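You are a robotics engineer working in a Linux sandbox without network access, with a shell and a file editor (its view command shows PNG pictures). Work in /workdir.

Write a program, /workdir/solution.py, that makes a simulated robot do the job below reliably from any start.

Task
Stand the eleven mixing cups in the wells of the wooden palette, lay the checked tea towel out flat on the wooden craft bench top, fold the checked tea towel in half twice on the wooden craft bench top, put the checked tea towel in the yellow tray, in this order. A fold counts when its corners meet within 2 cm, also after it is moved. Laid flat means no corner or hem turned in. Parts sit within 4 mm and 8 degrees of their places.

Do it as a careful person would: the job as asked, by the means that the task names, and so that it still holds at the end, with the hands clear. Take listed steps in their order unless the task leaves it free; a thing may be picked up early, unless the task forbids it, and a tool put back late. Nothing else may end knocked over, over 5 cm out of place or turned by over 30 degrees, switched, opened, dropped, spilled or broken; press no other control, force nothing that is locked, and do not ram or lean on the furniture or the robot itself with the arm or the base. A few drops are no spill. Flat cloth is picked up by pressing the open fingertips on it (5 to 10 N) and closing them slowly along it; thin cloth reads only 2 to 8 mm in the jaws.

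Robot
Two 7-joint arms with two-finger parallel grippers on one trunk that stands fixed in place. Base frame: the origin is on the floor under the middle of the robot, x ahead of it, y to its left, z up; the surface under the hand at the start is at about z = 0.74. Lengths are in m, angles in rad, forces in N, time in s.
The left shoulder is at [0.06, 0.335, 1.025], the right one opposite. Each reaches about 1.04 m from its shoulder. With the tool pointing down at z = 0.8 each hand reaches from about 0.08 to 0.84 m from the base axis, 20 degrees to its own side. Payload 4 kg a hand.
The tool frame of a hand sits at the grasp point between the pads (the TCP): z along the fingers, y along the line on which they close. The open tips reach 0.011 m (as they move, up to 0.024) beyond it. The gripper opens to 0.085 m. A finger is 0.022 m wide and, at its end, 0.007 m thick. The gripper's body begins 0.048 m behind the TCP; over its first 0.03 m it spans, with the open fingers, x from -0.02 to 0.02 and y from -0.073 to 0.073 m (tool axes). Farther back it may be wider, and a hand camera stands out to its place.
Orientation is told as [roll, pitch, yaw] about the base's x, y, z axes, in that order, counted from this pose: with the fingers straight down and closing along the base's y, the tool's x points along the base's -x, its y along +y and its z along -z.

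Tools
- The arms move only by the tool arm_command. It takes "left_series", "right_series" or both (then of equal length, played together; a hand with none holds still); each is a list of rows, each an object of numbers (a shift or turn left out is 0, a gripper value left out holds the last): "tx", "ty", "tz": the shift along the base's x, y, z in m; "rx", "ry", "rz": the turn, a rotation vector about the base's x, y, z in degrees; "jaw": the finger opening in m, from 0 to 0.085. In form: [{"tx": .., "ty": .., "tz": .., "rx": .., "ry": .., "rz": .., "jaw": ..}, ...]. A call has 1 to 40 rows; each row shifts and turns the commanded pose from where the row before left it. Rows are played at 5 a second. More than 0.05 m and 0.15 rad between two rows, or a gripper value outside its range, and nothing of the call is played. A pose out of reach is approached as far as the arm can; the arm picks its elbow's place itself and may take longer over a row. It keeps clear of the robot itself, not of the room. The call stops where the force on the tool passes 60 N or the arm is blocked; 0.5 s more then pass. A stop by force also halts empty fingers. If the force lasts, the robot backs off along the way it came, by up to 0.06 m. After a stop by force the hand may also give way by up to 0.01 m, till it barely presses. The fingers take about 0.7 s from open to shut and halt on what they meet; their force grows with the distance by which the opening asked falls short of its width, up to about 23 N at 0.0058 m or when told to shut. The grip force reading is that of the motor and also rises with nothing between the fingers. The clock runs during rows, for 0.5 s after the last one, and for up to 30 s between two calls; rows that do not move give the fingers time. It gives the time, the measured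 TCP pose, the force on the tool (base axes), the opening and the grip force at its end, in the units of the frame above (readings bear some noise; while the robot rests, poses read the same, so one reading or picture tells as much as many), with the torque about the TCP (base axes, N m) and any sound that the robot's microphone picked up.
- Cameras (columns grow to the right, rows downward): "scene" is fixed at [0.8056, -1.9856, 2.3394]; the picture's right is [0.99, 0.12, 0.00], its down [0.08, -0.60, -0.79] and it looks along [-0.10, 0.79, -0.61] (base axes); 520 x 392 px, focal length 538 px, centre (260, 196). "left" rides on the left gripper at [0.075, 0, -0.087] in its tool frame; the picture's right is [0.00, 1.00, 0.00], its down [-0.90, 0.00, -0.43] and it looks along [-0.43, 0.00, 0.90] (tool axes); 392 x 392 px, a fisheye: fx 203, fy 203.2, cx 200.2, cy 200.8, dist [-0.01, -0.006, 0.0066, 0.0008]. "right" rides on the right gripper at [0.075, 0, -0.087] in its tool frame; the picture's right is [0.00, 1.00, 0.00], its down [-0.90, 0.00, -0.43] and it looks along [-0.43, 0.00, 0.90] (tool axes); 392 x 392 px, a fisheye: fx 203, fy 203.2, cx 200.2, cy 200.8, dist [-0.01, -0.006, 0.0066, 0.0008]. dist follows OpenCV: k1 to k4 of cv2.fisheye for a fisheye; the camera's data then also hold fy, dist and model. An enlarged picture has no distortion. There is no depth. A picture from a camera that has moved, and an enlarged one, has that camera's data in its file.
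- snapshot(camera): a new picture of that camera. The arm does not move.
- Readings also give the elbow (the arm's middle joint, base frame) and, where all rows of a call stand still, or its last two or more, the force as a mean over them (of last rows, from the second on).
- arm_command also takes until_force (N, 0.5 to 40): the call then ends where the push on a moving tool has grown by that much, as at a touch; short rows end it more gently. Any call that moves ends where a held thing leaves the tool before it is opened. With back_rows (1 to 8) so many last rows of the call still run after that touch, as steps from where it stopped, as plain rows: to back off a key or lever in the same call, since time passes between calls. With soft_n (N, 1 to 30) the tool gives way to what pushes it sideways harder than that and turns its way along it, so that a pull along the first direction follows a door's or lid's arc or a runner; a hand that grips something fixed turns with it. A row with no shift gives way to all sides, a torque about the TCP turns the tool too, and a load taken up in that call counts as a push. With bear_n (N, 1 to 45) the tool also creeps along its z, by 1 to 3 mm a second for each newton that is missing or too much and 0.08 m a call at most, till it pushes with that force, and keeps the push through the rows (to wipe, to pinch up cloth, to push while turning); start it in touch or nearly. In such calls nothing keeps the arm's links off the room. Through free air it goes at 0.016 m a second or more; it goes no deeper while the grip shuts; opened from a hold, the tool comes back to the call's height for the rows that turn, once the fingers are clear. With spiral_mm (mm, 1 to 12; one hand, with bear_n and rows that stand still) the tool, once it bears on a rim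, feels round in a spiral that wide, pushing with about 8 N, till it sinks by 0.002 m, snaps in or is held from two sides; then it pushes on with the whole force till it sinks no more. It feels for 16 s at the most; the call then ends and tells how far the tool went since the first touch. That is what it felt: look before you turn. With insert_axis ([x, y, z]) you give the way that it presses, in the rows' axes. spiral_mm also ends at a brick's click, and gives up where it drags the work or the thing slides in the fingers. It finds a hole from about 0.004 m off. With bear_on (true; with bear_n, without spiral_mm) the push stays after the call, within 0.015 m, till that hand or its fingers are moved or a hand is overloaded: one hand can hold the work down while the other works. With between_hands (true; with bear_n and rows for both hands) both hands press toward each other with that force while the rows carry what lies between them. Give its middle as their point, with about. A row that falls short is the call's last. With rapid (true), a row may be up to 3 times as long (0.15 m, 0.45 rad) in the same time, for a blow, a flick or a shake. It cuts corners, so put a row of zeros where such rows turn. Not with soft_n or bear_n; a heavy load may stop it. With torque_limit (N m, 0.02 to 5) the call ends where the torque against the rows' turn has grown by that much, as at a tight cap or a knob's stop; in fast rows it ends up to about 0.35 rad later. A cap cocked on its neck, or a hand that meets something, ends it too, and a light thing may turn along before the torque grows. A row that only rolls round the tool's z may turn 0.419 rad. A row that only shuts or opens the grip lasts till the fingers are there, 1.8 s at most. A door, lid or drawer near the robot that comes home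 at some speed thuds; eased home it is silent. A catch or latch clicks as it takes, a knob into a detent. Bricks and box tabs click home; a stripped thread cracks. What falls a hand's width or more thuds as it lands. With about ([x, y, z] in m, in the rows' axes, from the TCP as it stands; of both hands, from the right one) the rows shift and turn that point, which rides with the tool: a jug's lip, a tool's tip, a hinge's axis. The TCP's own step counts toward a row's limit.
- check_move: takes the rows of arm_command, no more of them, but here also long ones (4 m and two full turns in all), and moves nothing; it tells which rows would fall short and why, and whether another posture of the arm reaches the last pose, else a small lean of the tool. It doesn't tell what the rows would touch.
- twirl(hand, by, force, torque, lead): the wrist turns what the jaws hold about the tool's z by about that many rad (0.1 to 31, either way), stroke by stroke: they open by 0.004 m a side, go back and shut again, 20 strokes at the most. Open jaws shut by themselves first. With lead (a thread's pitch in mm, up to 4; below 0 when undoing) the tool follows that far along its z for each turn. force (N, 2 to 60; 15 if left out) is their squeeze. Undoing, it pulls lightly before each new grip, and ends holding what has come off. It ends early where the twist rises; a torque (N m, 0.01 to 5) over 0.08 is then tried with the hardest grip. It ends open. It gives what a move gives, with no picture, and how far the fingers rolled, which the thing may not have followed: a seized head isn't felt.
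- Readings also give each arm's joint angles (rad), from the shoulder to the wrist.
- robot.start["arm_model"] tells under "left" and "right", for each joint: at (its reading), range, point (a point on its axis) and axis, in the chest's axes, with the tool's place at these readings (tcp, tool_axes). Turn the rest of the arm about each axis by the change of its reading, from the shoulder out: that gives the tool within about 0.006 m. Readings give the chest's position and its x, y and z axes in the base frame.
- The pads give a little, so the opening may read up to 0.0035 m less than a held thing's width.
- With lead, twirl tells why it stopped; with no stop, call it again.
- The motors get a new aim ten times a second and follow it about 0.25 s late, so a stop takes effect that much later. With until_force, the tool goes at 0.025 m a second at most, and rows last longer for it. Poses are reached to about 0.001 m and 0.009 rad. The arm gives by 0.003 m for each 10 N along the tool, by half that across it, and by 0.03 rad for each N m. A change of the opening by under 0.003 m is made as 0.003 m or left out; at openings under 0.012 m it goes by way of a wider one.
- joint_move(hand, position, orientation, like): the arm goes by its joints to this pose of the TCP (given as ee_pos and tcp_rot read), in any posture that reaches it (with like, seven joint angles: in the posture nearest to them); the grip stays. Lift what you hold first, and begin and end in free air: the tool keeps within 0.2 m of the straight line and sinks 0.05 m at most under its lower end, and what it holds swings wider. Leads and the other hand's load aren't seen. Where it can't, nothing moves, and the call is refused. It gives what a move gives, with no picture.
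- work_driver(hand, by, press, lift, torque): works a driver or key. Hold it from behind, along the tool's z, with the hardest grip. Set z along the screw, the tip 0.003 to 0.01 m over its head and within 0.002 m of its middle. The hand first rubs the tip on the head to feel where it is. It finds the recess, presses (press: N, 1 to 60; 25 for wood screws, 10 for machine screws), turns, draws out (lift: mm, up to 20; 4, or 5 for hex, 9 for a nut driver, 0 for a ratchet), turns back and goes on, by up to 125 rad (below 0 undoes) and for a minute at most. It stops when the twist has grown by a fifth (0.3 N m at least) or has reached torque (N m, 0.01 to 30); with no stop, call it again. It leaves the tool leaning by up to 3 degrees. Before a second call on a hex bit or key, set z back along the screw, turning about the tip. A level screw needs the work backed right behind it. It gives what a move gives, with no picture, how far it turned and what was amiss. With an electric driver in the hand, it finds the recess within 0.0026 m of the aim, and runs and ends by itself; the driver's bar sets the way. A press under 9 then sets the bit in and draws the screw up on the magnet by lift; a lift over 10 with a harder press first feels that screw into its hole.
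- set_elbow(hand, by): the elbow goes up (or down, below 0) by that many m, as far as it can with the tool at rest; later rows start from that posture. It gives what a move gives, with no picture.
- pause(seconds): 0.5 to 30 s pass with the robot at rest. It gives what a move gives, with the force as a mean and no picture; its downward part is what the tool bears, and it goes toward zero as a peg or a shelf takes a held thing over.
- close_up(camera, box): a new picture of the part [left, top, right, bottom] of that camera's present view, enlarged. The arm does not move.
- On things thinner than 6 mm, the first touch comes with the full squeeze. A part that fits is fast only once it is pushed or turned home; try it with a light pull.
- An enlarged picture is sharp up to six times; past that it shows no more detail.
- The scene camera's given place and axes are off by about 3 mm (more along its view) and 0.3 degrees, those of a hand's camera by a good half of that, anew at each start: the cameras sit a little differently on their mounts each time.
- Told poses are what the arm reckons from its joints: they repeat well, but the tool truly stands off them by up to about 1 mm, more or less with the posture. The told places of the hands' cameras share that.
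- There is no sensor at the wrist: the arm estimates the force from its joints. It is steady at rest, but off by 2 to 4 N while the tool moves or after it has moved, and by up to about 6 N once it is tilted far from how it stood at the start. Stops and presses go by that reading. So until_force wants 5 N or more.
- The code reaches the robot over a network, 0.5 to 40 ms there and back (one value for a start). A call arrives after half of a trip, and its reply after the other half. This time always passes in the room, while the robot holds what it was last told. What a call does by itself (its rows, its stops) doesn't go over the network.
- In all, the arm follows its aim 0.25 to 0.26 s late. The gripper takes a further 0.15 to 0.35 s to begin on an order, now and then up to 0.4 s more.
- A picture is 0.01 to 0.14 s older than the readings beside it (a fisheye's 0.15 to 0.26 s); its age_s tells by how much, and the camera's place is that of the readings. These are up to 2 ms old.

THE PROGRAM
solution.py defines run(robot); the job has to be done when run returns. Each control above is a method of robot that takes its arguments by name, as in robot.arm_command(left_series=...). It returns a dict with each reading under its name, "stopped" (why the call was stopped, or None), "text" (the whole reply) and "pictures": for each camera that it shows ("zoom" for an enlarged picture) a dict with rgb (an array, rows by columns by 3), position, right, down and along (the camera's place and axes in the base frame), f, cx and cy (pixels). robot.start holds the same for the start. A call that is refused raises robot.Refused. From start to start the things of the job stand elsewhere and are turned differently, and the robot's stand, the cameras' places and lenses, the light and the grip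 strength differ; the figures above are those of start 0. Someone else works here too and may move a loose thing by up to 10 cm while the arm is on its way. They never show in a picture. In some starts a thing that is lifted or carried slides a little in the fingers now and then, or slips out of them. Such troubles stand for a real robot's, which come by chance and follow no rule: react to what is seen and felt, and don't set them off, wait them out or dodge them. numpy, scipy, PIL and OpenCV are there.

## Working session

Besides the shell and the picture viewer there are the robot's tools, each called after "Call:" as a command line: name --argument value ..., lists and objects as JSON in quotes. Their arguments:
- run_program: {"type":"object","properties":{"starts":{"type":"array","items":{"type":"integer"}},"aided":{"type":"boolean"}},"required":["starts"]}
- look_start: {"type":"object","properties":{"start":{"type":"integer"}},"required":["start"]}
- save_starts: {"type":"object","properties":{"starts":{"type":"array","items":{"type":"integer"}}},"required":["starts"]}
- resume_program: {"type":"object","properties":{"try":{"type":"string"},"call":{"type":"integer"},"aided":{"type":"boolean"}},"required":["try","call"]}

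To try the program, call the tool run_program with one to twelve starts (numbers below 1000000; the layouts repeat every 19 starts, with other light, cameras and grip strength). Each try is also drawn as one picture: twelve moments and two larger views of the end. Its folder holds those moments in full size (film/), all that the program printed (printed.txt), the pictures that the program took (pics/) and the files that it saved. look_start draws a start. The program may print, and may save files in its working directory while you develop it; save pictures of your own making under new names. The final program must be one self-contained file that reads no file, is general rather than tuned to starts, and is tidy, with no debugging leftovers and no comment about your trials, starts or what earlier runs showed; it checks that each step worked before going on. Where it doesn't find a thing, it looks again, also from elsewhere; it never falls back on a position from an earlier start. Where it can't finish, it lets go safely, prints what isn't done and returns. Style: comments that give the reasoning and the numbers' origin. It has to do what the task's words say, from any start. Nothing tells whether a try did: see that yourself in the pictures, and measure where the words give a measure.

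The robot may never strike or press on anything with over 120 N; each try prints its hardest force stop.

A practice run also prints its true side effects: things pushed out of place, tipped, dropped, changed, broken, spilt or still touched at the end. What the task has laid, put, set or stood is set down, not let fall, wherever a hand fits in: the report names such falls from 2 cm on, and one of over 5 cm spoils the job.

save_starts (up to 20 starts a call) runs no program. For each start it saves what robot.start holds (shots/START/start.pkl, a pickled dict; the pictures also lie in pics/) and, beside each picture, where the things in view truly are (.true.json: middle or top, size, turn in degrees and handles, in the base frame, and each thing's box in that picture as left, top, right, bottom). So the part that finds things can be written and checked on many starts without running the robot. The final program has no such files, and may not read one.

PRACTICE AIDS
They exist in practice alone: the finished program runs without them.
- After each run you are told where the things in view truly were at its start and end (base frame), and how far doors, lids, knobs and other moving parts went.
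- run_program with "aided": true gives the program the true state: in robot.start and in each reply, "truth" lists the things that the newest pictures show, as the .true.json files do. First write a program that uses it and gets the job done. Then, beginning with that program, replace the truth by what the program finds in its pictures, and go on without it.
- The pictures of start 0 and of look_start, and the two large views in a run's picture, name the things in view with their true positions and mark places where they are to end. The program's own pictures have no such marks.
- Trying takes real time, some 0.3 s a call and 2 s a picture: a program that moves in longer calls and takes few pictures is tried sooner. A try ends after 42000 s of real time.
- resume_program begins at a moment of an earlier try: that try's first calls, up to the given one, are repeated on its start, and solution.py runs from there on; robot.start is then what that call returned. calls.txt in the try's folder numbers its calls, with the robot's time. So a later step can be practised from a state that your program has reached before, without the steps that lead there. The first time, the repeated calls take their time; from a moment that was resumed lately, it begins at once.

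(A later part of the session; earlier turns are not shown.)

```bash
cd /workdir; wc -l src/*; cat src/p7*; cat dev/l614.sh
```

```text
    76 src/p0_head.py
   243 src/p1_arms.py
   158 src/p2_views.py
   139 src/p3_bench.py
   188 src/p4_cups_seen.py
   262 src/p5_cups_job.py
   270 src/p6_towel_seen.py
   400 src/p7_towel_hands.py
   289 src/p8_towel_job.py
   135 src/p9_run.py
  2160 total
# ----------------------------------------------------------------------------------------
# Handling the towel
# ----------------------------------------------------------------------------------------

PINCH_FORCE = 9       # the upper end of the 5 to 10 N that flat cloth wants
PLEAT_OPENING = 0.04  # a narrower pinch raises too little cloth, a wider one bunches it
CORNER_INSET = 0.035  # a corner pinched within 2.5 cm of its point may stay creased for good
LEAST_SPAN = 0.21     # at 0.185 m the two cameras touch
LEAST_CLEARANCE = 0.015
HEM_FLAP = 0.052      # from the hem to the inner finger; the outer one is just on the cloth


@dataclass
class Lane:
    """The free strip of bench between the board and the tray."""
    edge_x: float
    right_y: float
    tray: Rectangle

    @property
    def left_y(self):
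        return self.tray.corners[:, 1].min()

    @property
    def middle(self):
        return np.array([self.place(TOWEL_LENGTH)[0], (self.right_y + self.left_y) / 2])

    def place(self, depth):
        """Where the flat towel's centre belongs if it measures `depth` along x: clear of the
        bench's edge and the robot, within reach of upright hands, and next to the board."""
        spare = (TOWEL_LENGTH - depth) / 4
        return np.array([max(self.edge_x + 0.025, 0.36) + spare + depth / 2,
                         self.right_y + 0.04 + TOWEL_LENGTH / 2])

    def has_room(self, point):
        """Whether a finger can come down here, on the bench or in the tray."""
        in_lane = self.right_y + 0.01 < point[1] < self.left_y + 0.1 and point[0] > self.edge_x + 0.008
        from_tray = self.tray.outside(point)
        return from_tray < -0.018 or (in_lane and from_tray > 0.015)


@dataclass
class Grip:
    """Where a hand pinches up a pleat."""
    hand: str
    point: np.ndarray
    along: np.ndarray   # the pleat's direction; the cloth hangs straight if it faces the other hand
    inward: np.ndarray  # from the hem into the cloth; zero where there is no hem to go by
    opening: float
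    flap: float = 0.0   # the cloth between the hem and the inner finger
    heading: float = None  # if the hand is to keep it; else it turns to face the other hand
    lean: int = 0       # towards the heading, as far as the reach allows
    top: float = 0.0    # how high the cloth may be piled there
    travel: tuple = (0.0, 0.0)  # how far it is to slide, for which it needs reach too

    @classmethod
    def on_hem(cls, hand, hem_point, along, cloth_point, opening, flap):
        """One finger behind the other as seen from the hem."""
        inward = np.sign(cross(along, cloth_point - hem_point)) * direction(bearing(along) + 90)
        return cls(hand, hem_point + (flap - opening / 2) * inward, along, inward, opening, flap)

    @classmethod
    def on_tip(cls, hand, tip, inward, depth=0.055, opening=0.055):
        """Crosswise, this far in from a tip. Wide open, it takes hold of any number of layers."""
        return cls(hand, tip.point + depth * inward, inward, np.zeros(2), opening, top=0.1 * depth)

    @classmethod
    def on_corner(cls, hand, corner, inset):
        if not corner.real:
            return cls.on_tip(hand, corner, corner.inward, 0.05)
        along, across = corner.hems
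        return cls.on_hem(hand, corner.point + inset * along, along, corner.point + across,
                          PLEAT_OPENING, HEM_FLAP)

    def fingers(self):
        """Where the two open tips come down."""
        out = (self.opening + FINGER_THICKNESS) / 2 * direction(bearing(self.along) + 90)
        return self.point + [out, -out]

    def headings(self):
        """The heading for pinching, and the one that turns the pleat to the other hand. The
        camera goes on the inner side unless the wrist's range of 175 degrees forbids it."""
        if self.heading is not None:
            return self.heading, self.heading
        for flip in (0, 180):
            facing = (flip - 90) * SIDE[self.hand]
            heading = wrap(bearing(self.along) + flip, facing)
            if abs(heading - azimuth(self.hand, self.point)) < 155:
                break
        return heading, facing

    def pose(self, height):
        """With the open tips this high over the bench. Both tips must press alike, so the hand
        may lean only about the line on which they close."""
        heading = self.headings()[0]
        for lean in sorted(range(-30, 35, 5), key=lambda lean: abs(lean - self.lean)):
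            z = BENCH_Z + height + FINGER_WIDTH / 2 * abs(direction(lean)[1])
            pose = tool_pose(at_height(self.point, z), heading, lean, offset=(0, 0, tip_length(self.opening)))
            if in_reach(self.hand, pose) and in_reach(self.hand, shifted(pose, *self.travel)):
                return pose
        raise Trouble(f"the {self.hand} hand cannot pinch at {np.round(self.point, 2)}")


class Ridge:
    """A pleat right across the towel, which both hands move as one piece and lay along a way."""

    def __init__(self, grips, way):
        self.grips, self.way = grips, way
        self.middle = (grips[0].point + grips[1].point) / 2
        # It turns square to the way; in doubt so that the left hand comes to the left.
        angle = wrap(bearing(grips[0].point - grips[1].point), 90)
        self.turn = wrap(bearing(way) + 90, 90 + 0.7 * (angle - 90), 180) - angle

    def pose(self, grip, middle, height, tilt=0.0, turned=1.0):
        """At a station: the middle between the fingertips, their height, how far the crest is
        tilted forwards, and how much of the turn is made."""
        turn = Rotation.from_euler("z", turned * self.turn, degrees=True)
        roll = Rotation.from_rotvec(tilt * np.cross(UP, at_height(self.way, 0)), degrees=True)
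        axes = (roll * turn).as_matrix() @ tool_axes(tool_pose(np.zeros(3), grip.heading, grip.lean))
        corner = FINGER_WIDTH / 2 * abs(axes[2, 0])
        tip = at_height(middle, BENCH_Z + height + corner) + turn.apply(at_height(grip.point - self.middle, 0))
        return pose_of(tip - axes @ SHUT_TIP, axes, grip.heading + turned * self.turn)

    def paths(self, stations):
        return {grip.hand: [self.pose(grip, *station) for station in stations] for grip in self.grips}

    def can_follow(self, stations):
        """The last joint ends at 175 degrees, and it must spin where the wrist is nearly straight."""
        for station in stations:
            poses = {grip.hand: self.pose(grip, *station) for grip in self.grips}
            bends, twists = np.transpose([wrist_angles(hand, pose) for hand, pose in poses.items()])
            if bends.min() < 10 or np.abs(twists).max() > 155 or clearance(poses) < LEAST_CLEARANCE \
                    or not all(in_reach(hand, pose) for hand, pose in poses.items()):
                return False
        return True


class ClothHands:
    """What the hands can do with the towel."""

    def __init__(self, eyes, lane):
        self.eyes, self.arms, self.lane = eyes, eyes.arms, lane
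        self.held = {}
        self.track = lane.middle[1]  # the y between the hands while they hold the towel spread
        self.drawn = None  # the way in which it was drawn out, if one hand put it down last

    def rest(self, hand):
        self.arms.move({hand: resting_pose(hand, -90 * SIDE[hand])}, rapid=True)

    def look(self, spot=None, height=0.43, z=CLOTH_Z):
        """A sharp top view of the whole towel, which is searched for if it is not at the spot.
        The right camera is the calibrated one, but only the left one gets over the tray."""
        lane = self.lane
        search = [lane.middle, lane.tray.centre, lane.middle - [0, 0.3], lane.middle + [0.2, 0]]
        spot = search.pop(0) if spot is None else spot
        for centred in (False, True):
            view = None
            while view is None:
                hand = "left" if spot[1] > lane.left_y - 0.05 else "right"
                hand = OTHER[hand] if hand in self.held else hand
                poses = {hand: viewing_pose(hand, spot, height, -90 * SIDE[hand])}
                if not self.held:
                    poses[OTHER[hand]] = resting_pose(OTHER[hand], 90 * SIDE[hand])
                self.arms.move(poses, jaw=JAW_MAX, rapid=True)
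                pictures = [self.eyes.snapshot(hand)]
                try:
                    view = TowelView(pictures, (lane.edge_x - 0.02, spot[1] - 0.4),
                                     (1.0, spot[1] + 0.4), lane.edge_x)
                except OutOfSight:
                    if self.held or not search:
                        raise
                    spot = search.pop(0)
            low, high = view.edge.min(axis=0) - 0.025, view.edge.max(axis=0) + 0.025
            if self.held or centred or not view.cut_off.any():
                break
            spot = (low + high + view.edge[view.cut_off].mean(axis=0)) / 3
        pictures += self.eyes.tiles(hand, low, high, z)
        view = TowelView(pictures, low, high, lane.edge_x, z)
        dev_towel(view, pictures, lane)  # DEV
        return view

    def can_pinch(self, grips, onward=None):
        """Whether the hands can take these grips, and go on along paths."""
        try:
            paths = {grip.hand: [grip.pose(0.09), grip.pose(0.0)] for grip in grips}
        except Trouble:
            return False
        poses = {hand: self.arms.aim[hand] for hand in self.held}
        poses.update({hand: path[-1] for hand, path in paths.items()})
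        if len(poses) == 2 and clearance(poses) < LEAST_CLEARANCE:
            return False
        for hand, path in (onward or {}).items():
            paths[hand] += path
        fingers = np.vstack([grip.fingers() for grip in grips])
        return all(map(self.lane.has_room, fingers)) and self.arms.can_move(paths)

    def approach(self, grips):
        self.arms.move({grip.hand: grip.pose(0.09) for grip in grips}, rapid=True,
                       jaw={grip.hand: grip.opening for grip in grips})
        self.arms.move({grip.hand: [grip.pose(grip.top + height) for height in (0.025, 0.012, 0.005)]
                        for grip in grips})

    def slide(self, grips, *shifts):
        """Press the open tips on the cloth and slide it: it clings to them better than to the
        bench. Each of the shifts holds one vector for each grip, counted from its start."""
        self.approach(grips)
        hands = [grip.hand for grip in grips]
        self.arms.set_jaws(hands, *[grips[0].opening] * 3, bear_n=6)
        self.arms.move({hand: [shifted(self.arms.aim[hand], *shift) for shift in path]
                        for hand, *path in zip(hands, *shifts)}, step=0.015, bear_n=6)
        log('slid', [self.arms.force(h) for h in hands])  # DEV
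        self.arms.shift(hands, z=0.08)

    def press_tip(self, corner):
        """Stroke the shut fingers outwards over a corner whose tip stands up, and press it down."""
        hand = "left" if corner.point[1] > self.lane.middle[1] else "right"
        grip = Grip(hand, corner.point + 0.032 * corner.inward, direction(bearing(corner.inward) + 90),
                    np.zeros(2), 0.0, travel=-0.024 * corner.inward)
        log('== press', corner.point)  # DEV
        self.rest(OTHER[hand])
        if self.can_pinch([grip]):
            self.approach([grip])
            self.arms.shift([hand], *grip.travel, step=0.006)
            self.arms.set_jaws([hand], 0, 0, 0, bear_n=6)
            log('pressed', self.arms.force(hand), self.tip(hand))  # DEV
            self.arms.shift([hand], z=0.08)

    def pinch(self, grips):
        """Press the open tips on the cloth and shut them slowly. At a hem the hand moves inward
        as they shut, so that the inner finger stands still and pins the towel where it lies."""
        arms = self.arms
        self.approach(grips)
        steps = round(max(grip.opening for grip in grips) / 0.005)
        pressing = 6 + round(max(grip.top for grip in grips) / 0.003)  # it creeps 3 mm a row
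        series = {}
        for grip in grips:
            widths = np.linspace(grip.opening, 0, steps + 1)[1:]
            # A row without any shift would wait a second for the fingers.
            shift = at_height(grip.inward * grip.opening / 2 / steps, -0.0001)
            closing = [dict(zip(ROW_KEYS, shift.tolist()), jaw=width) for width in widths.tolist()]
            series[f"{grip.hand}_series"] = [{"jaw": grip.opening}] * pressing + closing + [{"jaw": 0}] * 3
        stopped = arms.call("arm_command", **series, bear_n=PINCH_FORCE)["stopped"]
        for grip in grips:
            arms.resync(grip.hand)
            self.held[grip.hand] = grip
        log('pinched', [(g.hand, g.point, arms.opening(g.hand), arms.force(g.hand), arms.aim[g.hand][2]) for g in grips])  # DEV
        if stopped:
            self.let_go(grip.hand for grip in grips)
            raise Slipped(stopped)
        self.check_hold(0.0013)
        arms.shift([grip.hand for grip in grips], z=0.02, step=0.011)
        log('  lifted', [arms.opening(g.hand) for g in grips])  # DEV
        self.check_hold(0.0013)
        self.drawn = np.zeros(2)

    def check_hold(self, least=0.0005):
        """A full pleat keeps the jaws 1.5 mm or more apart; empty, they read 0."""
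        for hand in self.held:
            if self.arms.opening(hand) < least:
                raise Slipped(f"the {hand} hand holds no cloth")

    def let_go(self, hands):
        hands = list(hands)
        self.arms.set_jaws(hands, 0.055)
        for hand in hands:
            self.held.pop(hand, None)
        self.arms.shift(hands, z=0.08, step=0.025)

    def holding_pose(self, hand, xy, height):
        return reaching_pose(hand, at_height(xy, BENCH_Z + height), self.held[hand].headings()[1], SHUT_TIP)

    def side_by_side(self, span, *stations):
        """Paths of both hands, a span apart, through stations given as (x, height)."""
        return {hand: [self.holding_pose(hand, (x, self.track + SIDE[hand] * span / 2), height)
                       for x, height in stations] for hand in HANDS}

    def plan_ridge(self, ends, opening, way, stations):
        """How to hold a ridge at its two ends: with the hands as upright as they can be if they
        are to take it through the stations without touching each other."""
        for leans in sorted(itertools.product(range(0, 40, 10), repeat=2), key=np.linalg.norm):
            for order, flips in itertools.product((1, -1), itertools.product((1, -1), repeat=2)):
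                grips = []
                for hand, point, lean, flip in zip(HANDS, ends[::order], leans, flips):
                    along = flip * unit(np.mean(ends, axis=0) - point)
                    heading = wrap(bearing(along), azimuth(hand, point))
                    grips.append(Grip(hand, point, along, np.zeros(2), opening, heading=heading, lean=flip * lean))
                ridge = Ridge(grips, way)
                if ridge.can_follow([(ridge.middle, 0, 0, 0), *stations]) \
                        and self.can_pinch(grips, ridge.paths(stations)):
                    log('  ridge', [(g.hand, g.point, round(g.heading), g.lean) for g in grips])  # DEV
                    return ridge
        raise Trouble("the two hands find no room on the towel")

    def clamp(self, ridge, stations):
        """Take a fold by its faces. The stations lead from above it down to the bench in front
        of it, on till it lies between the fingers, and on while they shut."""
        arms, opening = self.arms, ridge.grips[0].opening
        arms.move(ridge.paths(stations[:1]), jaw=opening, rapid=True)
        arms.move(ridge.paths(stations[1:-2]), step=0.008)
        hand_shot(arms, 'left', 'in', (110, 150, 290, 330)); log_towel('in')  # DEV
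        for station, width in zip(stations[-2:], (0.6 * opening, 0.2 * opening)):
            arms.move(ridge.paths([station]), jaw=width)
        arms.set_jaws(HANDS, 0, 0)
        self.held = {grip.hand: grip for grip in ridge.grips}
        hand_shot(arms, 'left', 'shut', (110, 150, 290, 330)); log('clamped', [(arms.opening(h), arms.force(h)) for h in HANDS]); log_towel('shut')  # DEV
        self.check_hold(0.0013)

    def carry(self, ridge, stations):
        self.arms.move(ridge.paths(stations), step=0.02)
        log('  tips', [self.tip(h) for h in self.held], [self.arms.opening(h) for h in self.held]); log_towel('carried')  # DEV
        self.check_hold()

    def leave(self, ridge):
        """Open the jaws a little and draw them off forwards, so that the ridge tips over that way."""
        self.arms.set_jaws(HANDS, 0.03)
        self.held.clear()
        self.arms.move({hand: [shifted(self.arms.aim[hand], *ahead * ridge.way, up)
                               for ahead, up in ((0.04, 0.025), (0.06, 0.09))] for hand in HANDS}, step=0.015)

    def tip(self, hand):
        pose = self.arms.pose(hand)
        return pose[:3] + tool_axes(pose) @ SHUT_TIP

    def span(self):
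        return np.linalg.norm(self.tip("left") - self.tip("right"))

    def diagonal(self, hand):
        """The far and the near end of a hand's longest way across the lane."""
        side, y = SIDE[hand], self.lane.middle[1]
        return np.array([[0.74, y - 0.13 * side], [max(self.lane.edge_x + 0.03, 0.33), y + 0.22 * side]])

    def trail(self, hand):
        """Let the towel hang from one hand, so that a corner is lowest, and draw it across the
        lane on a shallow slope: friction rolls that corner out flat. Returns the way drawn."""
        start, end = self.diagonal(hand)
        clear = TOWEL_DIAGONAL + 0.01
        self.arms.move({hand: [self.holding_pose(hand, self.lane.middle, 0.3),
                               self.holding_pose(hand, start, clear)]})
        log_towel('hang')  # DEV
        self.arms.move({hand: [self.holding_pose(hand, start, clear - 0.06),
                               self.holding_pose(hand, (start + end) / 2, 0.28),
                               self.holding_pose(hand, end, 0.13)]}, step=0.035)
        self.check_hold()
        return start, end

    def put_down(self, hand):
        """Draw the towel out on the bench at its full length, and let go."""
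        far, near = self.diagonal(hand)
        self.arms.move({hand: [self.holding_pose(hand, near, 0.34),
                               self.holding_pose(hand, far + 0.1 * (near - far), 0.03)]})
        self.let_go([hand])
        self.drawn = unit(far - near)

    def hang(self, way, span):
        """Lift the towel clear with both hands, at the place from which it will be laid. The
        hands swing into line about their middle, so that they keep their distance."""
        middle = self.lane.middle[0]
        top = (middle - 0.24 if way > 0 else middle + 0.27, TOWEL_LENGTH)
        paths = self.side_by_side(span, (middle, 0.25), top)
        halfway = {hand: (self.arms.aim[hand] + paths[hand][0]) / 2 for hand in HANDS}
        apart = (halfway["left"] - halfway["right"])[:3]
        for hand in HANDS:
            paths[hand].insert(0, shifted(halfway[hand], *SIDE[hand] * (span * unit(apart) - apart) / 2))
        self.arms.move(paths)
        self.check_hold()

    def stretch(self, way):
        """Hang the towel and draw it taut; returns a span at which it is just slack again."""
        self.hang(way, max(self.span() - 0.015, LEAST_SPAN))
        more = (TOWEL_DIAGONAL - self.span()) / 2
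        self.arms.move({hand: self.holding_pose(hand, self.tip(hand)[:2] + [0, SIDE[hand] * more], TOWEL_LENGTH)
                        for hand in HANDS}, step=0.005, until_force=6)
        log('  stretched', self.span(), self.arms.force('left'), self.arms.force('right')); log_towel()  # DEV
        self.check_hold()
        return max(self.span() - 0.012, LEAST_SPAN)

    def draw_over_edge(self, span, depth):
        """Let the lower hem hang 4 cm below the bench top and draw it up over the near edge,
        which catches and opens a tip that is tucked under too tightly to roll out."""
        edge, low = self.lane.edge_x, depth - HEM_FLAP - 0.045
        out = (edge - 0.028, low + 0.07)
        drawing = self.side_by_side(span, out, (out[0], low), (edge + 0.035, low), (edge + 0.15, low + 0.01))
        if self.arms.can_move(drawing):
            log('== edge')  # DEV
            self.arms.move(self.side_by_side(span, out), step=0.02)
            self.check_hold()
            self.arms.move(drawing, step=0.01)

    def lay(self, way, span, depth, end):
        """Lay down the towel, which hangs `depth` low, while the hands move to x = `end`: away
        from the robot (way 1) or towards it (way -1)."""
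        start, _, z = self.tip("left")
        if all(grip.flap for grip in self.held.values()):  # going back a little spreads the flap
            last = [(end + way * 0.02, 0.028), (end + way * 0.01, 0.012), (end - way * 0.008, 0.004)]
        else:  # a corner may dangle under a hand, and is not to be creased
            last = [(end - way * 0.03, 0.03), (end, 0.018)]
        self.arms.move(self.side_by_side(span, (start, min(depth - 0.02, z - BENCH_Z)), *last), step=0.03)
        log_towel('laid')  # DEV
        self.check_hold()
        self.let_go(HANDS)
cd /workdir; d=$(ls -d runs/*_start614 | tail -1); date; grep -v "\] look\| tips " $d/log.txt | sed 's/array//g' | cut -c1-230; python3 dev/flow.py ${1:-0.6} $d/v*.jpg
```

```bash
cd /workdir; cat src/p8*; cat src/p9*; cat dev/hooks.py
```

```text
# ----------------------------------------------------------------------------------------
# Spreading and folding
# ----------------------------------------------------------------------------------------

SMOOTHING = 0.07  # rolls out a hem that is tucked under by half of that
FOLD_DRAG = 0.10  # how much further the hands go than the hanging halves are long
PACKET_SIZE = (TOWEL_LENGTH / 2, TOWEL_WIDTH / 2)
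FLAT_MISFIT = 0.18  # at a corner; one with its very tip turned in has 0.28 or more
TIME_LIMIT = 2400   # s; the job takes about 850 s, and folding afresh 350 s more


def lies_flat(view, misfit):
    """Whether all of the towel shows, each corner has its pattern and each hem its full length."""
    if not view.is_open:
        return False
    points = np.array([corner.point for corner in view.outer_corners])
    sides = np.sort(np.linalg.norm(np.roll(points, -1, axis=0) - points, axis=1))
    short = np.max(np.repeat([TOWEL_WIDTH, TOWEL_LENGTH], 2) - sides)
    log('sides', view.share, sides, [round(corner.misfit, 2) for corner in view.outer_corners])  # DEV
    return short < misfit / 20 and max(corner.misfit for corner in view.outer_corners) < misfit


def first_in_reach(hands, options):
    """The first set of grips that the hands can take."""
    return next(filter(hands.can_pinch, options), None)


def hem_grips(hem):
    """The ways to take a hem's ends with the arms uncrossed. For a hem that runs away from the
    robot, the arm on its side of the lane has the most room at the near end."""
    chord, middle = hem.ends[0].point - hem.ends[1].point, hem.ends[0].point + hem.ends[1].point
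    order = 1 if chord[1] - 0.3 * np.sign(middle[1]) * chord[0] > 0 else -1
    # A short stretch ends before the corner, so that its second end needs no inset.
    insets = CORNER_INSET, np.clip(hem.length - CORNER_INSET - LEAST_SPAN, 0, CORNER_INSET)
    for step in (order, -order):
        grips = [Grip.on_corner(*hold) for hold in zip(HANDS, hem.ends[::step], insets[::step])]
        apart = grips[0].point - grips[1].point
        if apart[1] > -0.3 * hem.length and np.linalg.norm(apart) > LEAST_SPAN - 0.005:
            yield grips


def way_to_lay(grips):
    """The way that leaves the same side of the towel up, so that the held hem falls forward."""
    left, right = grips
    return 1 if cross(left.point - right.point, left.inward + right.inward) > 0 else -1


def lay_by_hem(hands, hem, grips, over_edge=False):
    """Hung by one hem, the towel falls open, and it is then drawn on to the bench. All of it
    comes to lie flat but for the hem in the hands."""
    left, right = grips
    way = 1 if over_edge else way_to_lay(grips)
    span = max(np.linalg.norm(left.point - right.point) - 0.004, LEAST_SPAN)
    # Where the hands hold only a part of the hem, the rest needs room beyond its second end.
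    rest_side = np.sign((hem.ends[1].point - hem.ends[0].point) @ (left.point - right.point))
    hands.track = hands.lane.place(TOWEL_WIDTH)[1] - rest_side * hem.flat * (TOWEL_LENGTH - hem.length) / 3
    log('== by hem', round(span,3), way, [(g.opening, g.flap) for g in grips])  # DEV
    hands.pinch(grips)
    if left.flap and right.flap:
        hands.hang(way, span)
    else:  # a crumpled end may hide any length of hem
        span = hands.stretch(way)
    depth = TOWEL_WIDTH if span > TOWEL_WIDTH - 0.02 else TOWEL_LENGTH
    if over_edge:
        hands.draw_over_edge(span, depth)
    beyond = depth / 2 + SMOOTHING - max(left.flap, right.flap)
    hands.lay(way, span, depth, hands.lane.place(depth)[0] + way * beyond)


def lay_afresh(hands, view, misses, mendings):
    """Lay the towel by its best hem within reach, or after a miss by the next best; returns
    whether there is one. If it lay flat but for a corner, it goes over the bench's edge. A
    picture does not tell to which side a tip is turned in, so the sides take turns."""
    options = [(hem, grips) for hem in view.hems[misses % 3:] for grips in hem_grips(hem)]
    if view.is_open:
        options.sort(key=lambda option: (not view.is_whole(option[0]),
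                                         way_to_lay(option[1]) != (-1) ** mendings))
    for hem, grips in options:
        if hands.can_pinch(grips):
            lay_by_hem(hands, hem, grips, view.is_open and view.is_whole(hem))
            return True
    return False


def smooth(hands, view, flat):
    """Slide a nearly flat towel by the hem that lies best, so that the opposite one trails and
    rolls out; unlike a pinch, this leaves no crease. Returns whether it could be done."""
    if view.share < 0.62:
        return False
    for hem in view.hems:
        if not hem.flat or abs(hem.ends[0].hems[0][1]) < 0.9:
            continue
        breadth, depth = (TOWEL_LENGTH, TOWEL_WIDTH)[::1 if hem.length > 6.2 * CHECK else -1]
        along, across = hem.ends[0].hems
        square = np.array([[0, np.sign(along[1])], [np.sign(across[0]), 0]])
        goal = hands.lane.place(depth) - np.array([breadth, depth]) / 2 @ square
        if hem.length < breadth - 0.01:  # it must be laid again, which is easiest where it is
            goal[1] = hem.ends[0].point[1]
        pull = (hem.ends[0].point - goal) @ square[1]
        if flat and pull < 0:
            continue
        if not flat:
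            goal -= max(SMOOTHING - 0.01 - pull, 0) * square[1]
        along = unit(hem.ends[1].point - hem.ends[0].point)
        turn = np.transpose([along, unit(across - across @ along * along)]) @ square
        grips = first_in_reach(hands, (
            [replace(grip, travel=goal + (grip.point - hem.ends[0].point) @ turn - grip.point)
             for grip in grips] for grips in hem_grips(hem)))
        if grips and goal[0] > hands.lane.edge_x:
            log('== smooth', round(hem.length/CHECK,1), goal - hem.ends[0].point)  # DEV
            shifts = np.array([grip.travel for grip in grips])
            hands.slide(grips, shifts / 2 - 0.025 * square[0], shifts)
            return True
    return False


def take_heap(hands, view, misses):
    """By the tip that most likely is a corner, or after a miss by the next best."""
    def merit(tip):
        jut = tip.point - view.centre
        trailed = 0 if untouched else -jut @ hands.drawn
        return 0.3 * tip.real - 0.15 * tip.misfit + np.linalg.norm(jut) + trailed

    log('== unravel', misses)  # DEV
    # The heap as it was found hides its corners up to 6 cm in from its tips. A narrow pinch
    # takes only the top layer, so that the rest can fall open, but it may miss.
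    untouched = hands.drawn is None
    opening = PLEAT_OPENING + 0.015 * (misses % 2)
    if not untouched and not misses: opening = dev_choice('tipw')  # DEV
    options = [[Grip.on_tip(hand, tip, unit(view.centre - tip.point), 0.09 if untouched else 0.05, opening)]
               for tip in sorted(view.corners, key=merit, reverse=True)
               for hand in (HANDS if tip.point[1] > view.centre[1] else HANDS[::-1])]
    grips = first_in_reach(hands, options[misses % 6 // 2 * 2:] + options)
    if not grips:
        raise Trouble("no tip of the towel is within reach")
    hands.rest(OTHER[grips[0].hand])
    hands.pinch(grips)


def unravel(hands):
    """Make the towel in one hand show a hem. Its lowest point is a corner, and stretched
    between the hand and that corner it drops two more corners, with their hems. If it hangs
    too short for two hands, it is put down, to be taken by that corner next."""
    (first,) = hands.held
    start, end = hands.trail(first)
    try:
        tips = hands.look((start + end) / 2, 0.33).corners
    except OutOfSight:
        tips = []
    tips.sort(key=lambda tip: tip.point @ unit(end - start) - 0.05 * tip.real)
    options = [Grip.on_tip(OTHER[first], tip, tip.inward, 0.055 - 0.01 * tip.real) for tip in tips[:2]]
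    grips = first_in_reach(hands, ([grip] for grip in options if np.linalg.norm(
        at_height(grip.point, BENCH_Z) - hands.tip(first)) > LEAST_SPAN))
    if grips:
        hands.pinch(grips)
        hands.track = hands.lane.middle[1]
        hands.lay(1, hands.stretch(1), TOWEL_WIDTH, hands.lane.middle[0] + 0.13)
    else:
        log('== short', len(tips))  # DEV
        hands.rest(OTHER[first])
        hands.put_down(first)


def recover(hands):
    """After a failed step, free the hands. Returns whether the towel had to be put down."""
    for hand in sorted(hands.held, key=hands.arms.opening):
        if hands.arms.opening(hand) < 0.0005 or len(hands.held) == 2 or hands.tip(hand)[2] < BENCH_Z + 0.05:
            hands.let_go([hand])
    hanging = list(hands.held)
    for hand in hanging:
        hands.rest(OTHER[hand])
        hands.put_down(hand)
    for hand in filter(hands.arms.is_flipped, HANDS):
        log('FLIPPED', hand)  # DEV
        hands.arms.go_home(hand)
    return bool(hanging)


def spread(hands):
    """Get the towel flat and into its place, and return the view of it."""
    misses = slides = mendings = 0
    pressed = False
    while hands.arms.time < TIME_LIMIT and misses < 12:
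        try:
            if recover(hands):
                misses = 0
            view = hands.look()
            raised = [corner for corner in view.corners
                      if corner.real and view.shortfall(corner.point) > 0.0045]
            if view.is_open and raised and not pressed:
                pressed = True
                for corner in raised:
                    hands.press_tip(corner)
                continue
            # The very tip of a corner may keep a crease that no laying takes out.
            flat = lies_flat(view, FLAT_MISFIT + np.interp(mendings, [0, 5, 8], [0, 0.07, 0.2]))
            if flat:
                depth = sum(view.box.size) - view.box.leftward[1]
                if np.linalg.norm(view.centre - hands.lane.place(depth)) < 0.03 or slides > 2:
                    return view
            else: dev_budget()  # DEV
            slides += 1
            if (flat or slides <= 1 + view.is_open) and smooth(hands, view, flat):
                continue
            slides, pressed = 0, False
            if not lay_afresh(hands, view, misses, mendings):
                take_heap(hands, view, misses)
                unravel(hands)
            misses, mendings = 0, mendings + view.is_open
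        except Trouble as trouble:
            report(trouble)
            misses += 1
    raise Trouble("the towel does not lie flat")


def fold(hands, ends, opening, half, end, way, tilt):
    """Lift the towel by its centre line, so that its halves hang against each other, and lay
    them down together, with the hands going along a way to `end`. No hem is touched, and the
    pinched ridge becomes the fold. Returns where the towel then lies, and how far it was turned."""
    line, hanging = np.mean(ends, axis=0), half - 0.4 * opening
    start = end - (hanging + FOLD_DRAG) * way
    lifting = [(line + (0.15 + 0.85 * share) * (start - line), hanging + 0.035, share * tilt, share)
               for share in np.linspace(0, 1, 5)]
    # The way sets out shallow, so that the hems are brushed backwards as they touch and do not buckle.
    laying = [(point, height, tilt) for point, height in (
        (start + 0.02 * way, hanging + 0.006), (start + 0.08 * way, hanging - 0.025),
        (end - 0.05 * way, 0.03), (end - 0.03 * way, 0.018), (end, 0.018))]
    ridge = hands.plan_ridge(ends, opening, way, lifting + laying)
    hands.pinch(ridge.grips)
    for h in HANDS * (half < 0.16): hand_shot(hands.arms, h, 'pleat', (120, 130, 280, 290))  # DEV
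    hands.carry(ridge, lifting)
    scene_shot(hands.arms, at_height(start, BENCH_Z + half / 2), 0.18); hand_shot(hands.arms, 'right', 'held', (70, 60, 330, 320))  # DEV
    hands.carry(ridge, laying)
    hand_shot(hands.arms, 'right', 'laid', (70, 60, 330, 320))  # DEV
    hands.leave(ridge)
    return end - (hanging - half / 2) * way, ridge.turn


def fold_once(hands, sheet):
    """Across its length, so that the strip is wide enough for two hands again. It comes to lie
    from left to right, close before the robot, where both arms reach all of it."""
    lane = hands.lane
    ends = np.array([sheet.find((TOWEL_LENGTH / 2, across)) for across in (0.04, TOWEL_WIDTH - 0.04)])
    end = np.array([max(lane.edge_x + 0.02, 0.35) + TOWEL_LENGTH / 2 - 0.012,
                    max(lane.right_y + 0.035 + TOWEL_WIDTH / 2, -0.04)])
    log('== fold 1', round(sheet.view.box.angle), (1000 * (ends - sheet.view.box.centre) @ sheet.axes[0]).round())  # DEV
    middle, turn = fold(hands, ends, PLEAT_OPENING, TOWEL_LENGTH / 2, end, direction(0), 20)
    # The half that hung behind lies on top. Counted from its other end, a hem's pattern is reversed.
    senses = [np.sign(direction(bearing(axis) + turn).sum()) for axis in sheet.axes]
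    strip = replace(sheet, stripes=sheet.stripes * senses, size=sheet.size / (2, 1))
    return strip.seen_in(hands.look(middle, 0.35, CLOTH_Z + LAYER))


def fold_again(hands, strip):
    """Towards the tray. It takes a wide pinch to get hold of the lower layer too."""
    ends = np.array([strip.find((along, TOWEL_WIDTH / 2)) for along in (0.03, TOWEL_LENGTH / 2 - 0.035)])
    end = np.array([ends[:, 0].mean(), max(hands.lane.right_y + 0.235, -0.08)])
    log('== fold 2', (1000 * (ends - strip.view.box.centre) @ strip.axes.T).round().tolist())  # DEV
    middle, _ = fold(hands, ends, 0.072, TOWEL_WIDTH / 2, end, direction(90), 25)
    packet = replace(strip, size=strip.size / (1, 2))
    return packet.seen_in(hands.look(middle, 0.3, CLOTH_Z + 3 * LAYER))


def put_in_tray(hands, view):
    """Take the folded towel by its last fold and draw it low over the rim of the tray, which
    stands next to it: if it hung, its inner layers could slide out. That fold is a loop 2 cm
    high, and tilted fingers get under it and over it, where a pinch would shift the layers."""
    way, extent = view.box.leftward
    edge, tilt, opening = view.box.centre + extent / 2 * way, 35, 0.03
    log('== carry')  # DEV
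    cosine, sine = direction(tilt)

    def wedge(depth, width, height=0.0):
        """The station with the upper fingertips this far in from the edge, the lower ones on the bench."""
        return edge - (depth - width / 2 * cosine) * way, height + (FINGER_THICKNESS + width / 2) * sine, tilt

    depth = dev_choice('depth3')
    taking = [wedge(0.012, opening, 0.06), wedge(0.012, opening),
              *(wedge(depth, share * opening) for share in (1.0, 0.65, 0.3))]
    end = hands.lane.tray.centre + (PACKET_SIZE[1] / 2 - 0.02) * way
    # Upright hands slacken the upper layers, which then ride on the lowest one.
    drawing = [(taking[-1][0], 0.016, 0), (edge, 0.05, 0), (end - 0.08 * way, 0.05, -5),
               (end - 0.02 * way, 0.03, -15), (end, 0.019, -15)]
    ends = edge + (PACKET_SIZE[0] / 2 - 0.033) * np.outer([1, -1], direction(bearing(way) - 90))
    ridge = hands.plan_ridge(ends, opening, way, taking + drawing)
    hands.clamp(ridge, taking)
    hands.carry(ridge, drawing[:3]); hand_shot(hands.arms, 'left', 'over', (70, 100, 330, 360)); drawing = drawing[3:]  # DEV
    hands.carry(ridge, drawing)
    hands.leave(ridge)
# ----------------------------------------------------------------------------------------
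# The job
# ----------------------------------------------------------------------------------------

STEPS = STAND, SPREAD, FOLD, PUT_AWAY = ("stand the cups in the wells", "lay the towel out flat",
                                         "fold the towel twice", "put the towel in the tray")
LANE_WIDTH = TOWEL_LENGTH + 0.12  # at first there may be as little as 0.26 m
CORNER_GAP = 0.0175  # the 2 cm allowed, less the error of measuring it


class TowelJob:
    """The tray is slid aside to make room for the flat towel, and put back afterwards."""

    def __init__(self, eyes, board, edge_x, done):
        self.eyes, self.done = eyes, done
        eyes.arms.move({"right": resting_pose("right", 90)}, rapid=True)
        tray, _ = find_tray(eyes)
        self.lane = Lane(edge_x, board.corners[:, 1].max(), tray)
        self.hands = ClothHands(eyes, self.lane)
        self.tray_home = tray
        spare = max(self.lane.right_y + LANE_WIDTH + TRAY_SIZE[1] / 2 - tray.centre[1], 0)
        self.tray_aside = Rectangle(tray.centre + [0, spare], 0.0, TRAY_SIZE)

    def may_start_afresh(self):
        return self.eyes.arms.time < TIME_LIMIT - 500

    def move_tray(self, goal):
        recover(self.hands)
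        self.hands.rest("right")
        tray, _ = find_tray(self.eyes, self.lane.tray.centre)
        self.lane.tray = slide_tray(self.eyes, tray, goal)

    def check_folds(self, packet):
        """A fold that is amiss cannot be mended. Only if there is no time to spread the towel
        afresh is it put away as it is."""
        self.done.discard(FOLD)
        log('RESULT est', round(1000 * packet.corner_gap(), 1))  # DEV
        if packet.fills_its_size() and packet.corner_gap() < CORNER_GAP:
            self.done.add(FOLD)
        elif self.may_start_afresh():
            raise Trouble("the corners of the folded towel do not meet")

    def check_in_tray(self, packet):
        tray = self.lane.tray
        packet = packet.seen_in(self.hands.look(tray.centre, 0.3, TRAY_FLOOR_Z + 4 * LAYER))
        log('in tray by', tray.outside(packet.view.edge).max())  # DEV
        self.check_folds(packet)
        if tray.outside(packet.view.edge).max() > 0:
            raise Trouble("the towel is not all in the tray")

    def put_away(self, packet):
        view = packet.view
        beside = [view.box.centre[0], view.edge[:, 1].max() + 0.09 + TRAY_SIZE[1] / 2]
        self.move_tray(Rectangle(np.array(beside), 0.0, TRAY_SIZE))
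        for _ in range(3):
            view = self.hands.look(view.centre, 0.3, CLOTH_Z + 3 * LAYER)
            self.check_folds(packet.seen_in(view))
            try:
                put_in_tray(self.hands, view)
                break
            except Slipped as trouble:
                report(trouble)
                recover(self.hands)
        self.check_in_tray(packet)
        self.move_tray(self.tray_home)
        self.check_in_tray(packet)
        self.done.add(PUT_AWAY)

    def attempt(self):
        self.done -= {SPREAD, FOLD}
        self.move_tray(self.tray_aside)
        view = spread(self.hands)
        log('FLAT')  # DEV
        if lies_flat(view, FLAT_MISFIT + 0.07):
            self.done.add(SPREAD)
        strip = fold_once(self.hands, TopLayer.of_flat(view))
        if not strip.fills_its_size():
            raise Trouble("the corners of the first fold do not meet")
        packet = fold_again(self.hands, strip)
        self.check_folds(packet)
        self.put_away(packet)

    def do(self):
        for _ in range(10):
            try:
                self.attempt()
                return
            except Trouble as trouble:
                if not self.may_start_afresh():
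                    print(f"Leaving the towel, because {trouble}.")
                    break
                report(trouble)
        self.done.discard(FOLD)
        self.move_tray(self.tray_home)


def withdraw(arms):
    """Set down whatever a hand may still hold, let go and clear the bench."""
    for hand in HANDS:
        try:
            if arms.opening(hand) > 0.0005 and arms.readings[f"{hand}_gripper_force"] > 5:
                height = arms.aim[hand][2] - BENCH_Z - tip_length(0.0)
                arms.shift([hand], z=0.01 - height, until_force=8)
                arms.set_jaws([hand], arms.opening(hand) + 0.012)
            arms.shift([hand], z=max(BENCH_Z + 0.2 - arms.aim[hand][2], 0.0))
        except Trouble as trouble:
            print(f"The {hand} hand stays where it is, because {trouble}.")


def run(robot):
    eyes = Eyes(Arms(robot))
    done = set()
    try:
        for hand in reversed(HANDS):
            eyes.arms.go_home(hand)
            eyes.balance(hand)
        eyes.arms.move({"left": resting_pose("left")}, rapid=True)
        cups = CupJob(eyes)
        cups.do()
        dev_cups_result(eyes, cups)  # DEV
        done.add(STAND)
        towel = TowelJob(eyes, cups.board, cups.edge_x, done)
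        DEV['towel'] = towel  # DEV
        towel.do()
        towel.hands.rest("left")
        done.discard(STAND)
        cups.do()  # the swinging towel may have brushed one
        dev_cups_result(eyes, cups)  # DEV
        done.add(STAND)
    except Trouble as trouble:
        print(f"Stopping, because {trouble}.")
        log('STOP', trouble)  # DEV
        withdraw(eyes.arms)
    for step in STEPS:
        print(f"{'Done' if step in done else 'NOT done'}: {step}.")
# ---- dev hooks ----
import time as _time, pickle as _pickle
_T0=_time.time(); _LOG=open('log.txt','a',buffering=1); DEV=dict(t=0,calls=0,truth=[],n=0)
np.set_printoptions(precision=4,suppress=True,linewidth=200,legacy='1.25')
def log(*a):
    print(f"[{DEV['calls']} {DEV['t']:.0f}s {_time.time()-_T0:.0f}r]",*[round(x,4) if isinstance(x,float) else x for x in a],file=_LOG)
def dev_call(c,args,r):
    DEV['calls']+=1; DEV['t']=r.get('t',DEV['t'])
    if r.get('truth'): DEV['truth']=r['truth']
    x=[f'{k}: {v}' for k,v in r.items() if 'out of reach' in k or 'fall short' in k or 'sound' in k or 'hear' in k]
    if r.get('left_elbow',[0,0])[1]>max(DEV.get('el',0)+0.02,0.40): DEV['el']=r['left_elbow'][1]; log('  ELBOW y',DEV['el'])
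    if r['stopped'] or x and c!='set_elbow': log('  !!',c,(r['stopped'] or '')[:110],*[s[:200] for s in x])
def true_thing(name):
    return next((t for t in DEV['truth'] if name in t['name']),None)
def log_towel(tag=''):
    t=true_thing('tea towel')
    if t: log('  TRUE',tag,t['own_corners'],t['lies_open'],t['top_z'])
def dump(tag,**data):
    DEV['n']+=1; _pickle.dump(dict(data,truth=DEV['truth']),open(f"d{DEV['n']:03d}_{tag}.pkl",'wb'))
def show(tag,view,lines=(),texts=()):
    DEV['n']+=1; im=view.rgb[...,::-1].copy()
    px=lambda p: np.round((np.asarray(p)[...,:2]-view.low)[...,::-1]/view.cell).astype(np.int32)
    for pts,col in lines: cv2.polylines(im,[px(pts)],False,col,1,cv2.LINE_AA)
    for p,s in texts:
        for col,th in(((0,0,0),3),((255,255,255),1)): cv2.putText(im,s,tuple(int(v) for v in np.minimum(px(p)+4,[im.shape[1]-8*len(s),im.shape[0]-3])),0,0.45,col,th)
    cv2.imwrite(f"v{DEV['n']:03d}_{tag}_{DEV['calls']}.jpg",im)
def scene_shot(arms,p,r=0.3):
    try: scene_shot_(arms,p,r)
    except Exception as e: log('no scene shot',repr(e)[:60])
def scene_shot_(arms,p,r=0.3):
    if 'sc' not in DEV: DEV['sc']=arms.robot.start['pictures'].get('scene') or arms.call('snapshot',camera='scene')['pictures']['scene']
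    c=DEV['sc']; u,v=project(c,p); w=c['f']*r/camera_coordinates(c,p)[2]
    rep=arms.call('close_up',camera='scene',box=[float(x) for x in(max(0,u-w*1.3),max(0,v-w),min(520,u+w*1.3),min(392,v+w))])
    DEV['n']+=1; cv2.imwrite(f"v{DEV['n']:03d}_scene_{DEV['calls']}.jpg",rep['pictures']['zoom']['rgb'][...,::-1])
def hand_shot(arms,h,tag,box=(110,130,290,310)):
    rep=arms.call('close_up',camera=h,box=np.clip(box,0,392).tolist())
    DEV['n']+=1; cv2.imwrite(f"v{DEV['n']:03d}_{tag}_{DEV['calls']}.jpg",rep['pictures']['zoom']['rgb'][...,::-1])
def dev_towel(view,pictures,lane,tag='towel'):
    dump(tag,pictures=pictures,low=view.low,high=view.xy[-1,-1],edge_x=lane.edge_x); DEV['n']-=1
    C=view.corners; t=true_thing('tea towel')
    L=[([k.point+0.02*k.hems[0],k.point,k.point+0.02*k.hems[1]],(0,160,0) if k.real else (0,255,255)) for k in C]
    L+=[([e.point+0.006*e.hems[1] for e in h.ends],(255,128,0)) for h in view.hems]
    if t: L+=[([np.array(q[:2])+0.004*direction(a) for a in range(0,361,45)],(255,0,0)) for q in t['own_corners']]
    show(tag,view,L,[(k.point,f'{k.stripes.count(1)}:{k.misfit:.2f}') for k in C if k.misfit<0.45])
    log('look',[(k.point.round(3).tolist(),k.stripes.count(1),round(k.misfit,2)) for k in C if k.misfit<0.45],'hems',list({(id(h.ends[0])):round(h.length/CHECK,1) for h in view.hems[::-1]}.values())); log_towel()
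import os as _os
START=int(__import__('re').findall(r'start(\d+)',_os.getcwd())[0]) if 'start' in _os.getcwd() else -1
RNG=np.random.default_rng(abs(START))
class OutOfTime(Exception): pass
def dev_budget():
    if _time.time()-_T0>DEV.get('budget',1e9): raise OutOfTime()
def true_cups(): return [t for t in DEV['truth'] if 'mixing' in t['name']]
def dev_true_cup(cup):
    T=sorted(true_cups(),key=lambda t:np.linalg.norm(t['centre']-cup.centre))
    if T: log('  ERR',((cup.centre-T[0]['centre'])*1000).round(1),round(cup.tilt),T[0]['tilt'])
def dev_gap(view,body,box):
    t=true_thing('tea towel'); g=None
    if t:
        C=np.array(t['own_corners']); D=np.linalg.norm(C[:,None]-C,axis=-1)*1000; g=np.sort(D[np.triu_indices(4,1)]).round()[[0,1] if view.share>0.4 else [0,2,5]]
    log('RESULT',g,'share',round(view.share,3),'body',(body*1000).round(),'box',(box*1000).round())
def dev_cups_result(eyes,cups):
    if not DEV['truth']: return log('CUPS done')
    eyes.snapshot('right'); tp=true_thing('palette')
    W=well_centres(Rectangle(np.array(tp['centre'][:2]),tp['yaw'],PALETTE_SIZE) if tp else cups.palette); T=true_cups()
    log('CUPS',len(T),bool(tp),max(np.linalg.norm(t['centre'][:2]-W,axis=1).min() for t in T),sorted({t['centre'][2] for t in T}),max(t['tilt'] for t in T))
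def both_shots(arms,tag):
    for h in HANDS: hand_shot(arms,h,tag,(100,120,300,320))
    log_towel(tag)
OPT=dict(over=[0.03,0.037],depth3=[0.03,0.04],tipw=[0.04,0.055])
def dev_choice(k):
    o=OPT[k]; v=o[RNG.integers(len(o))]
    if len(o)>1: log('  VARIANT',k,v)
    return v
```

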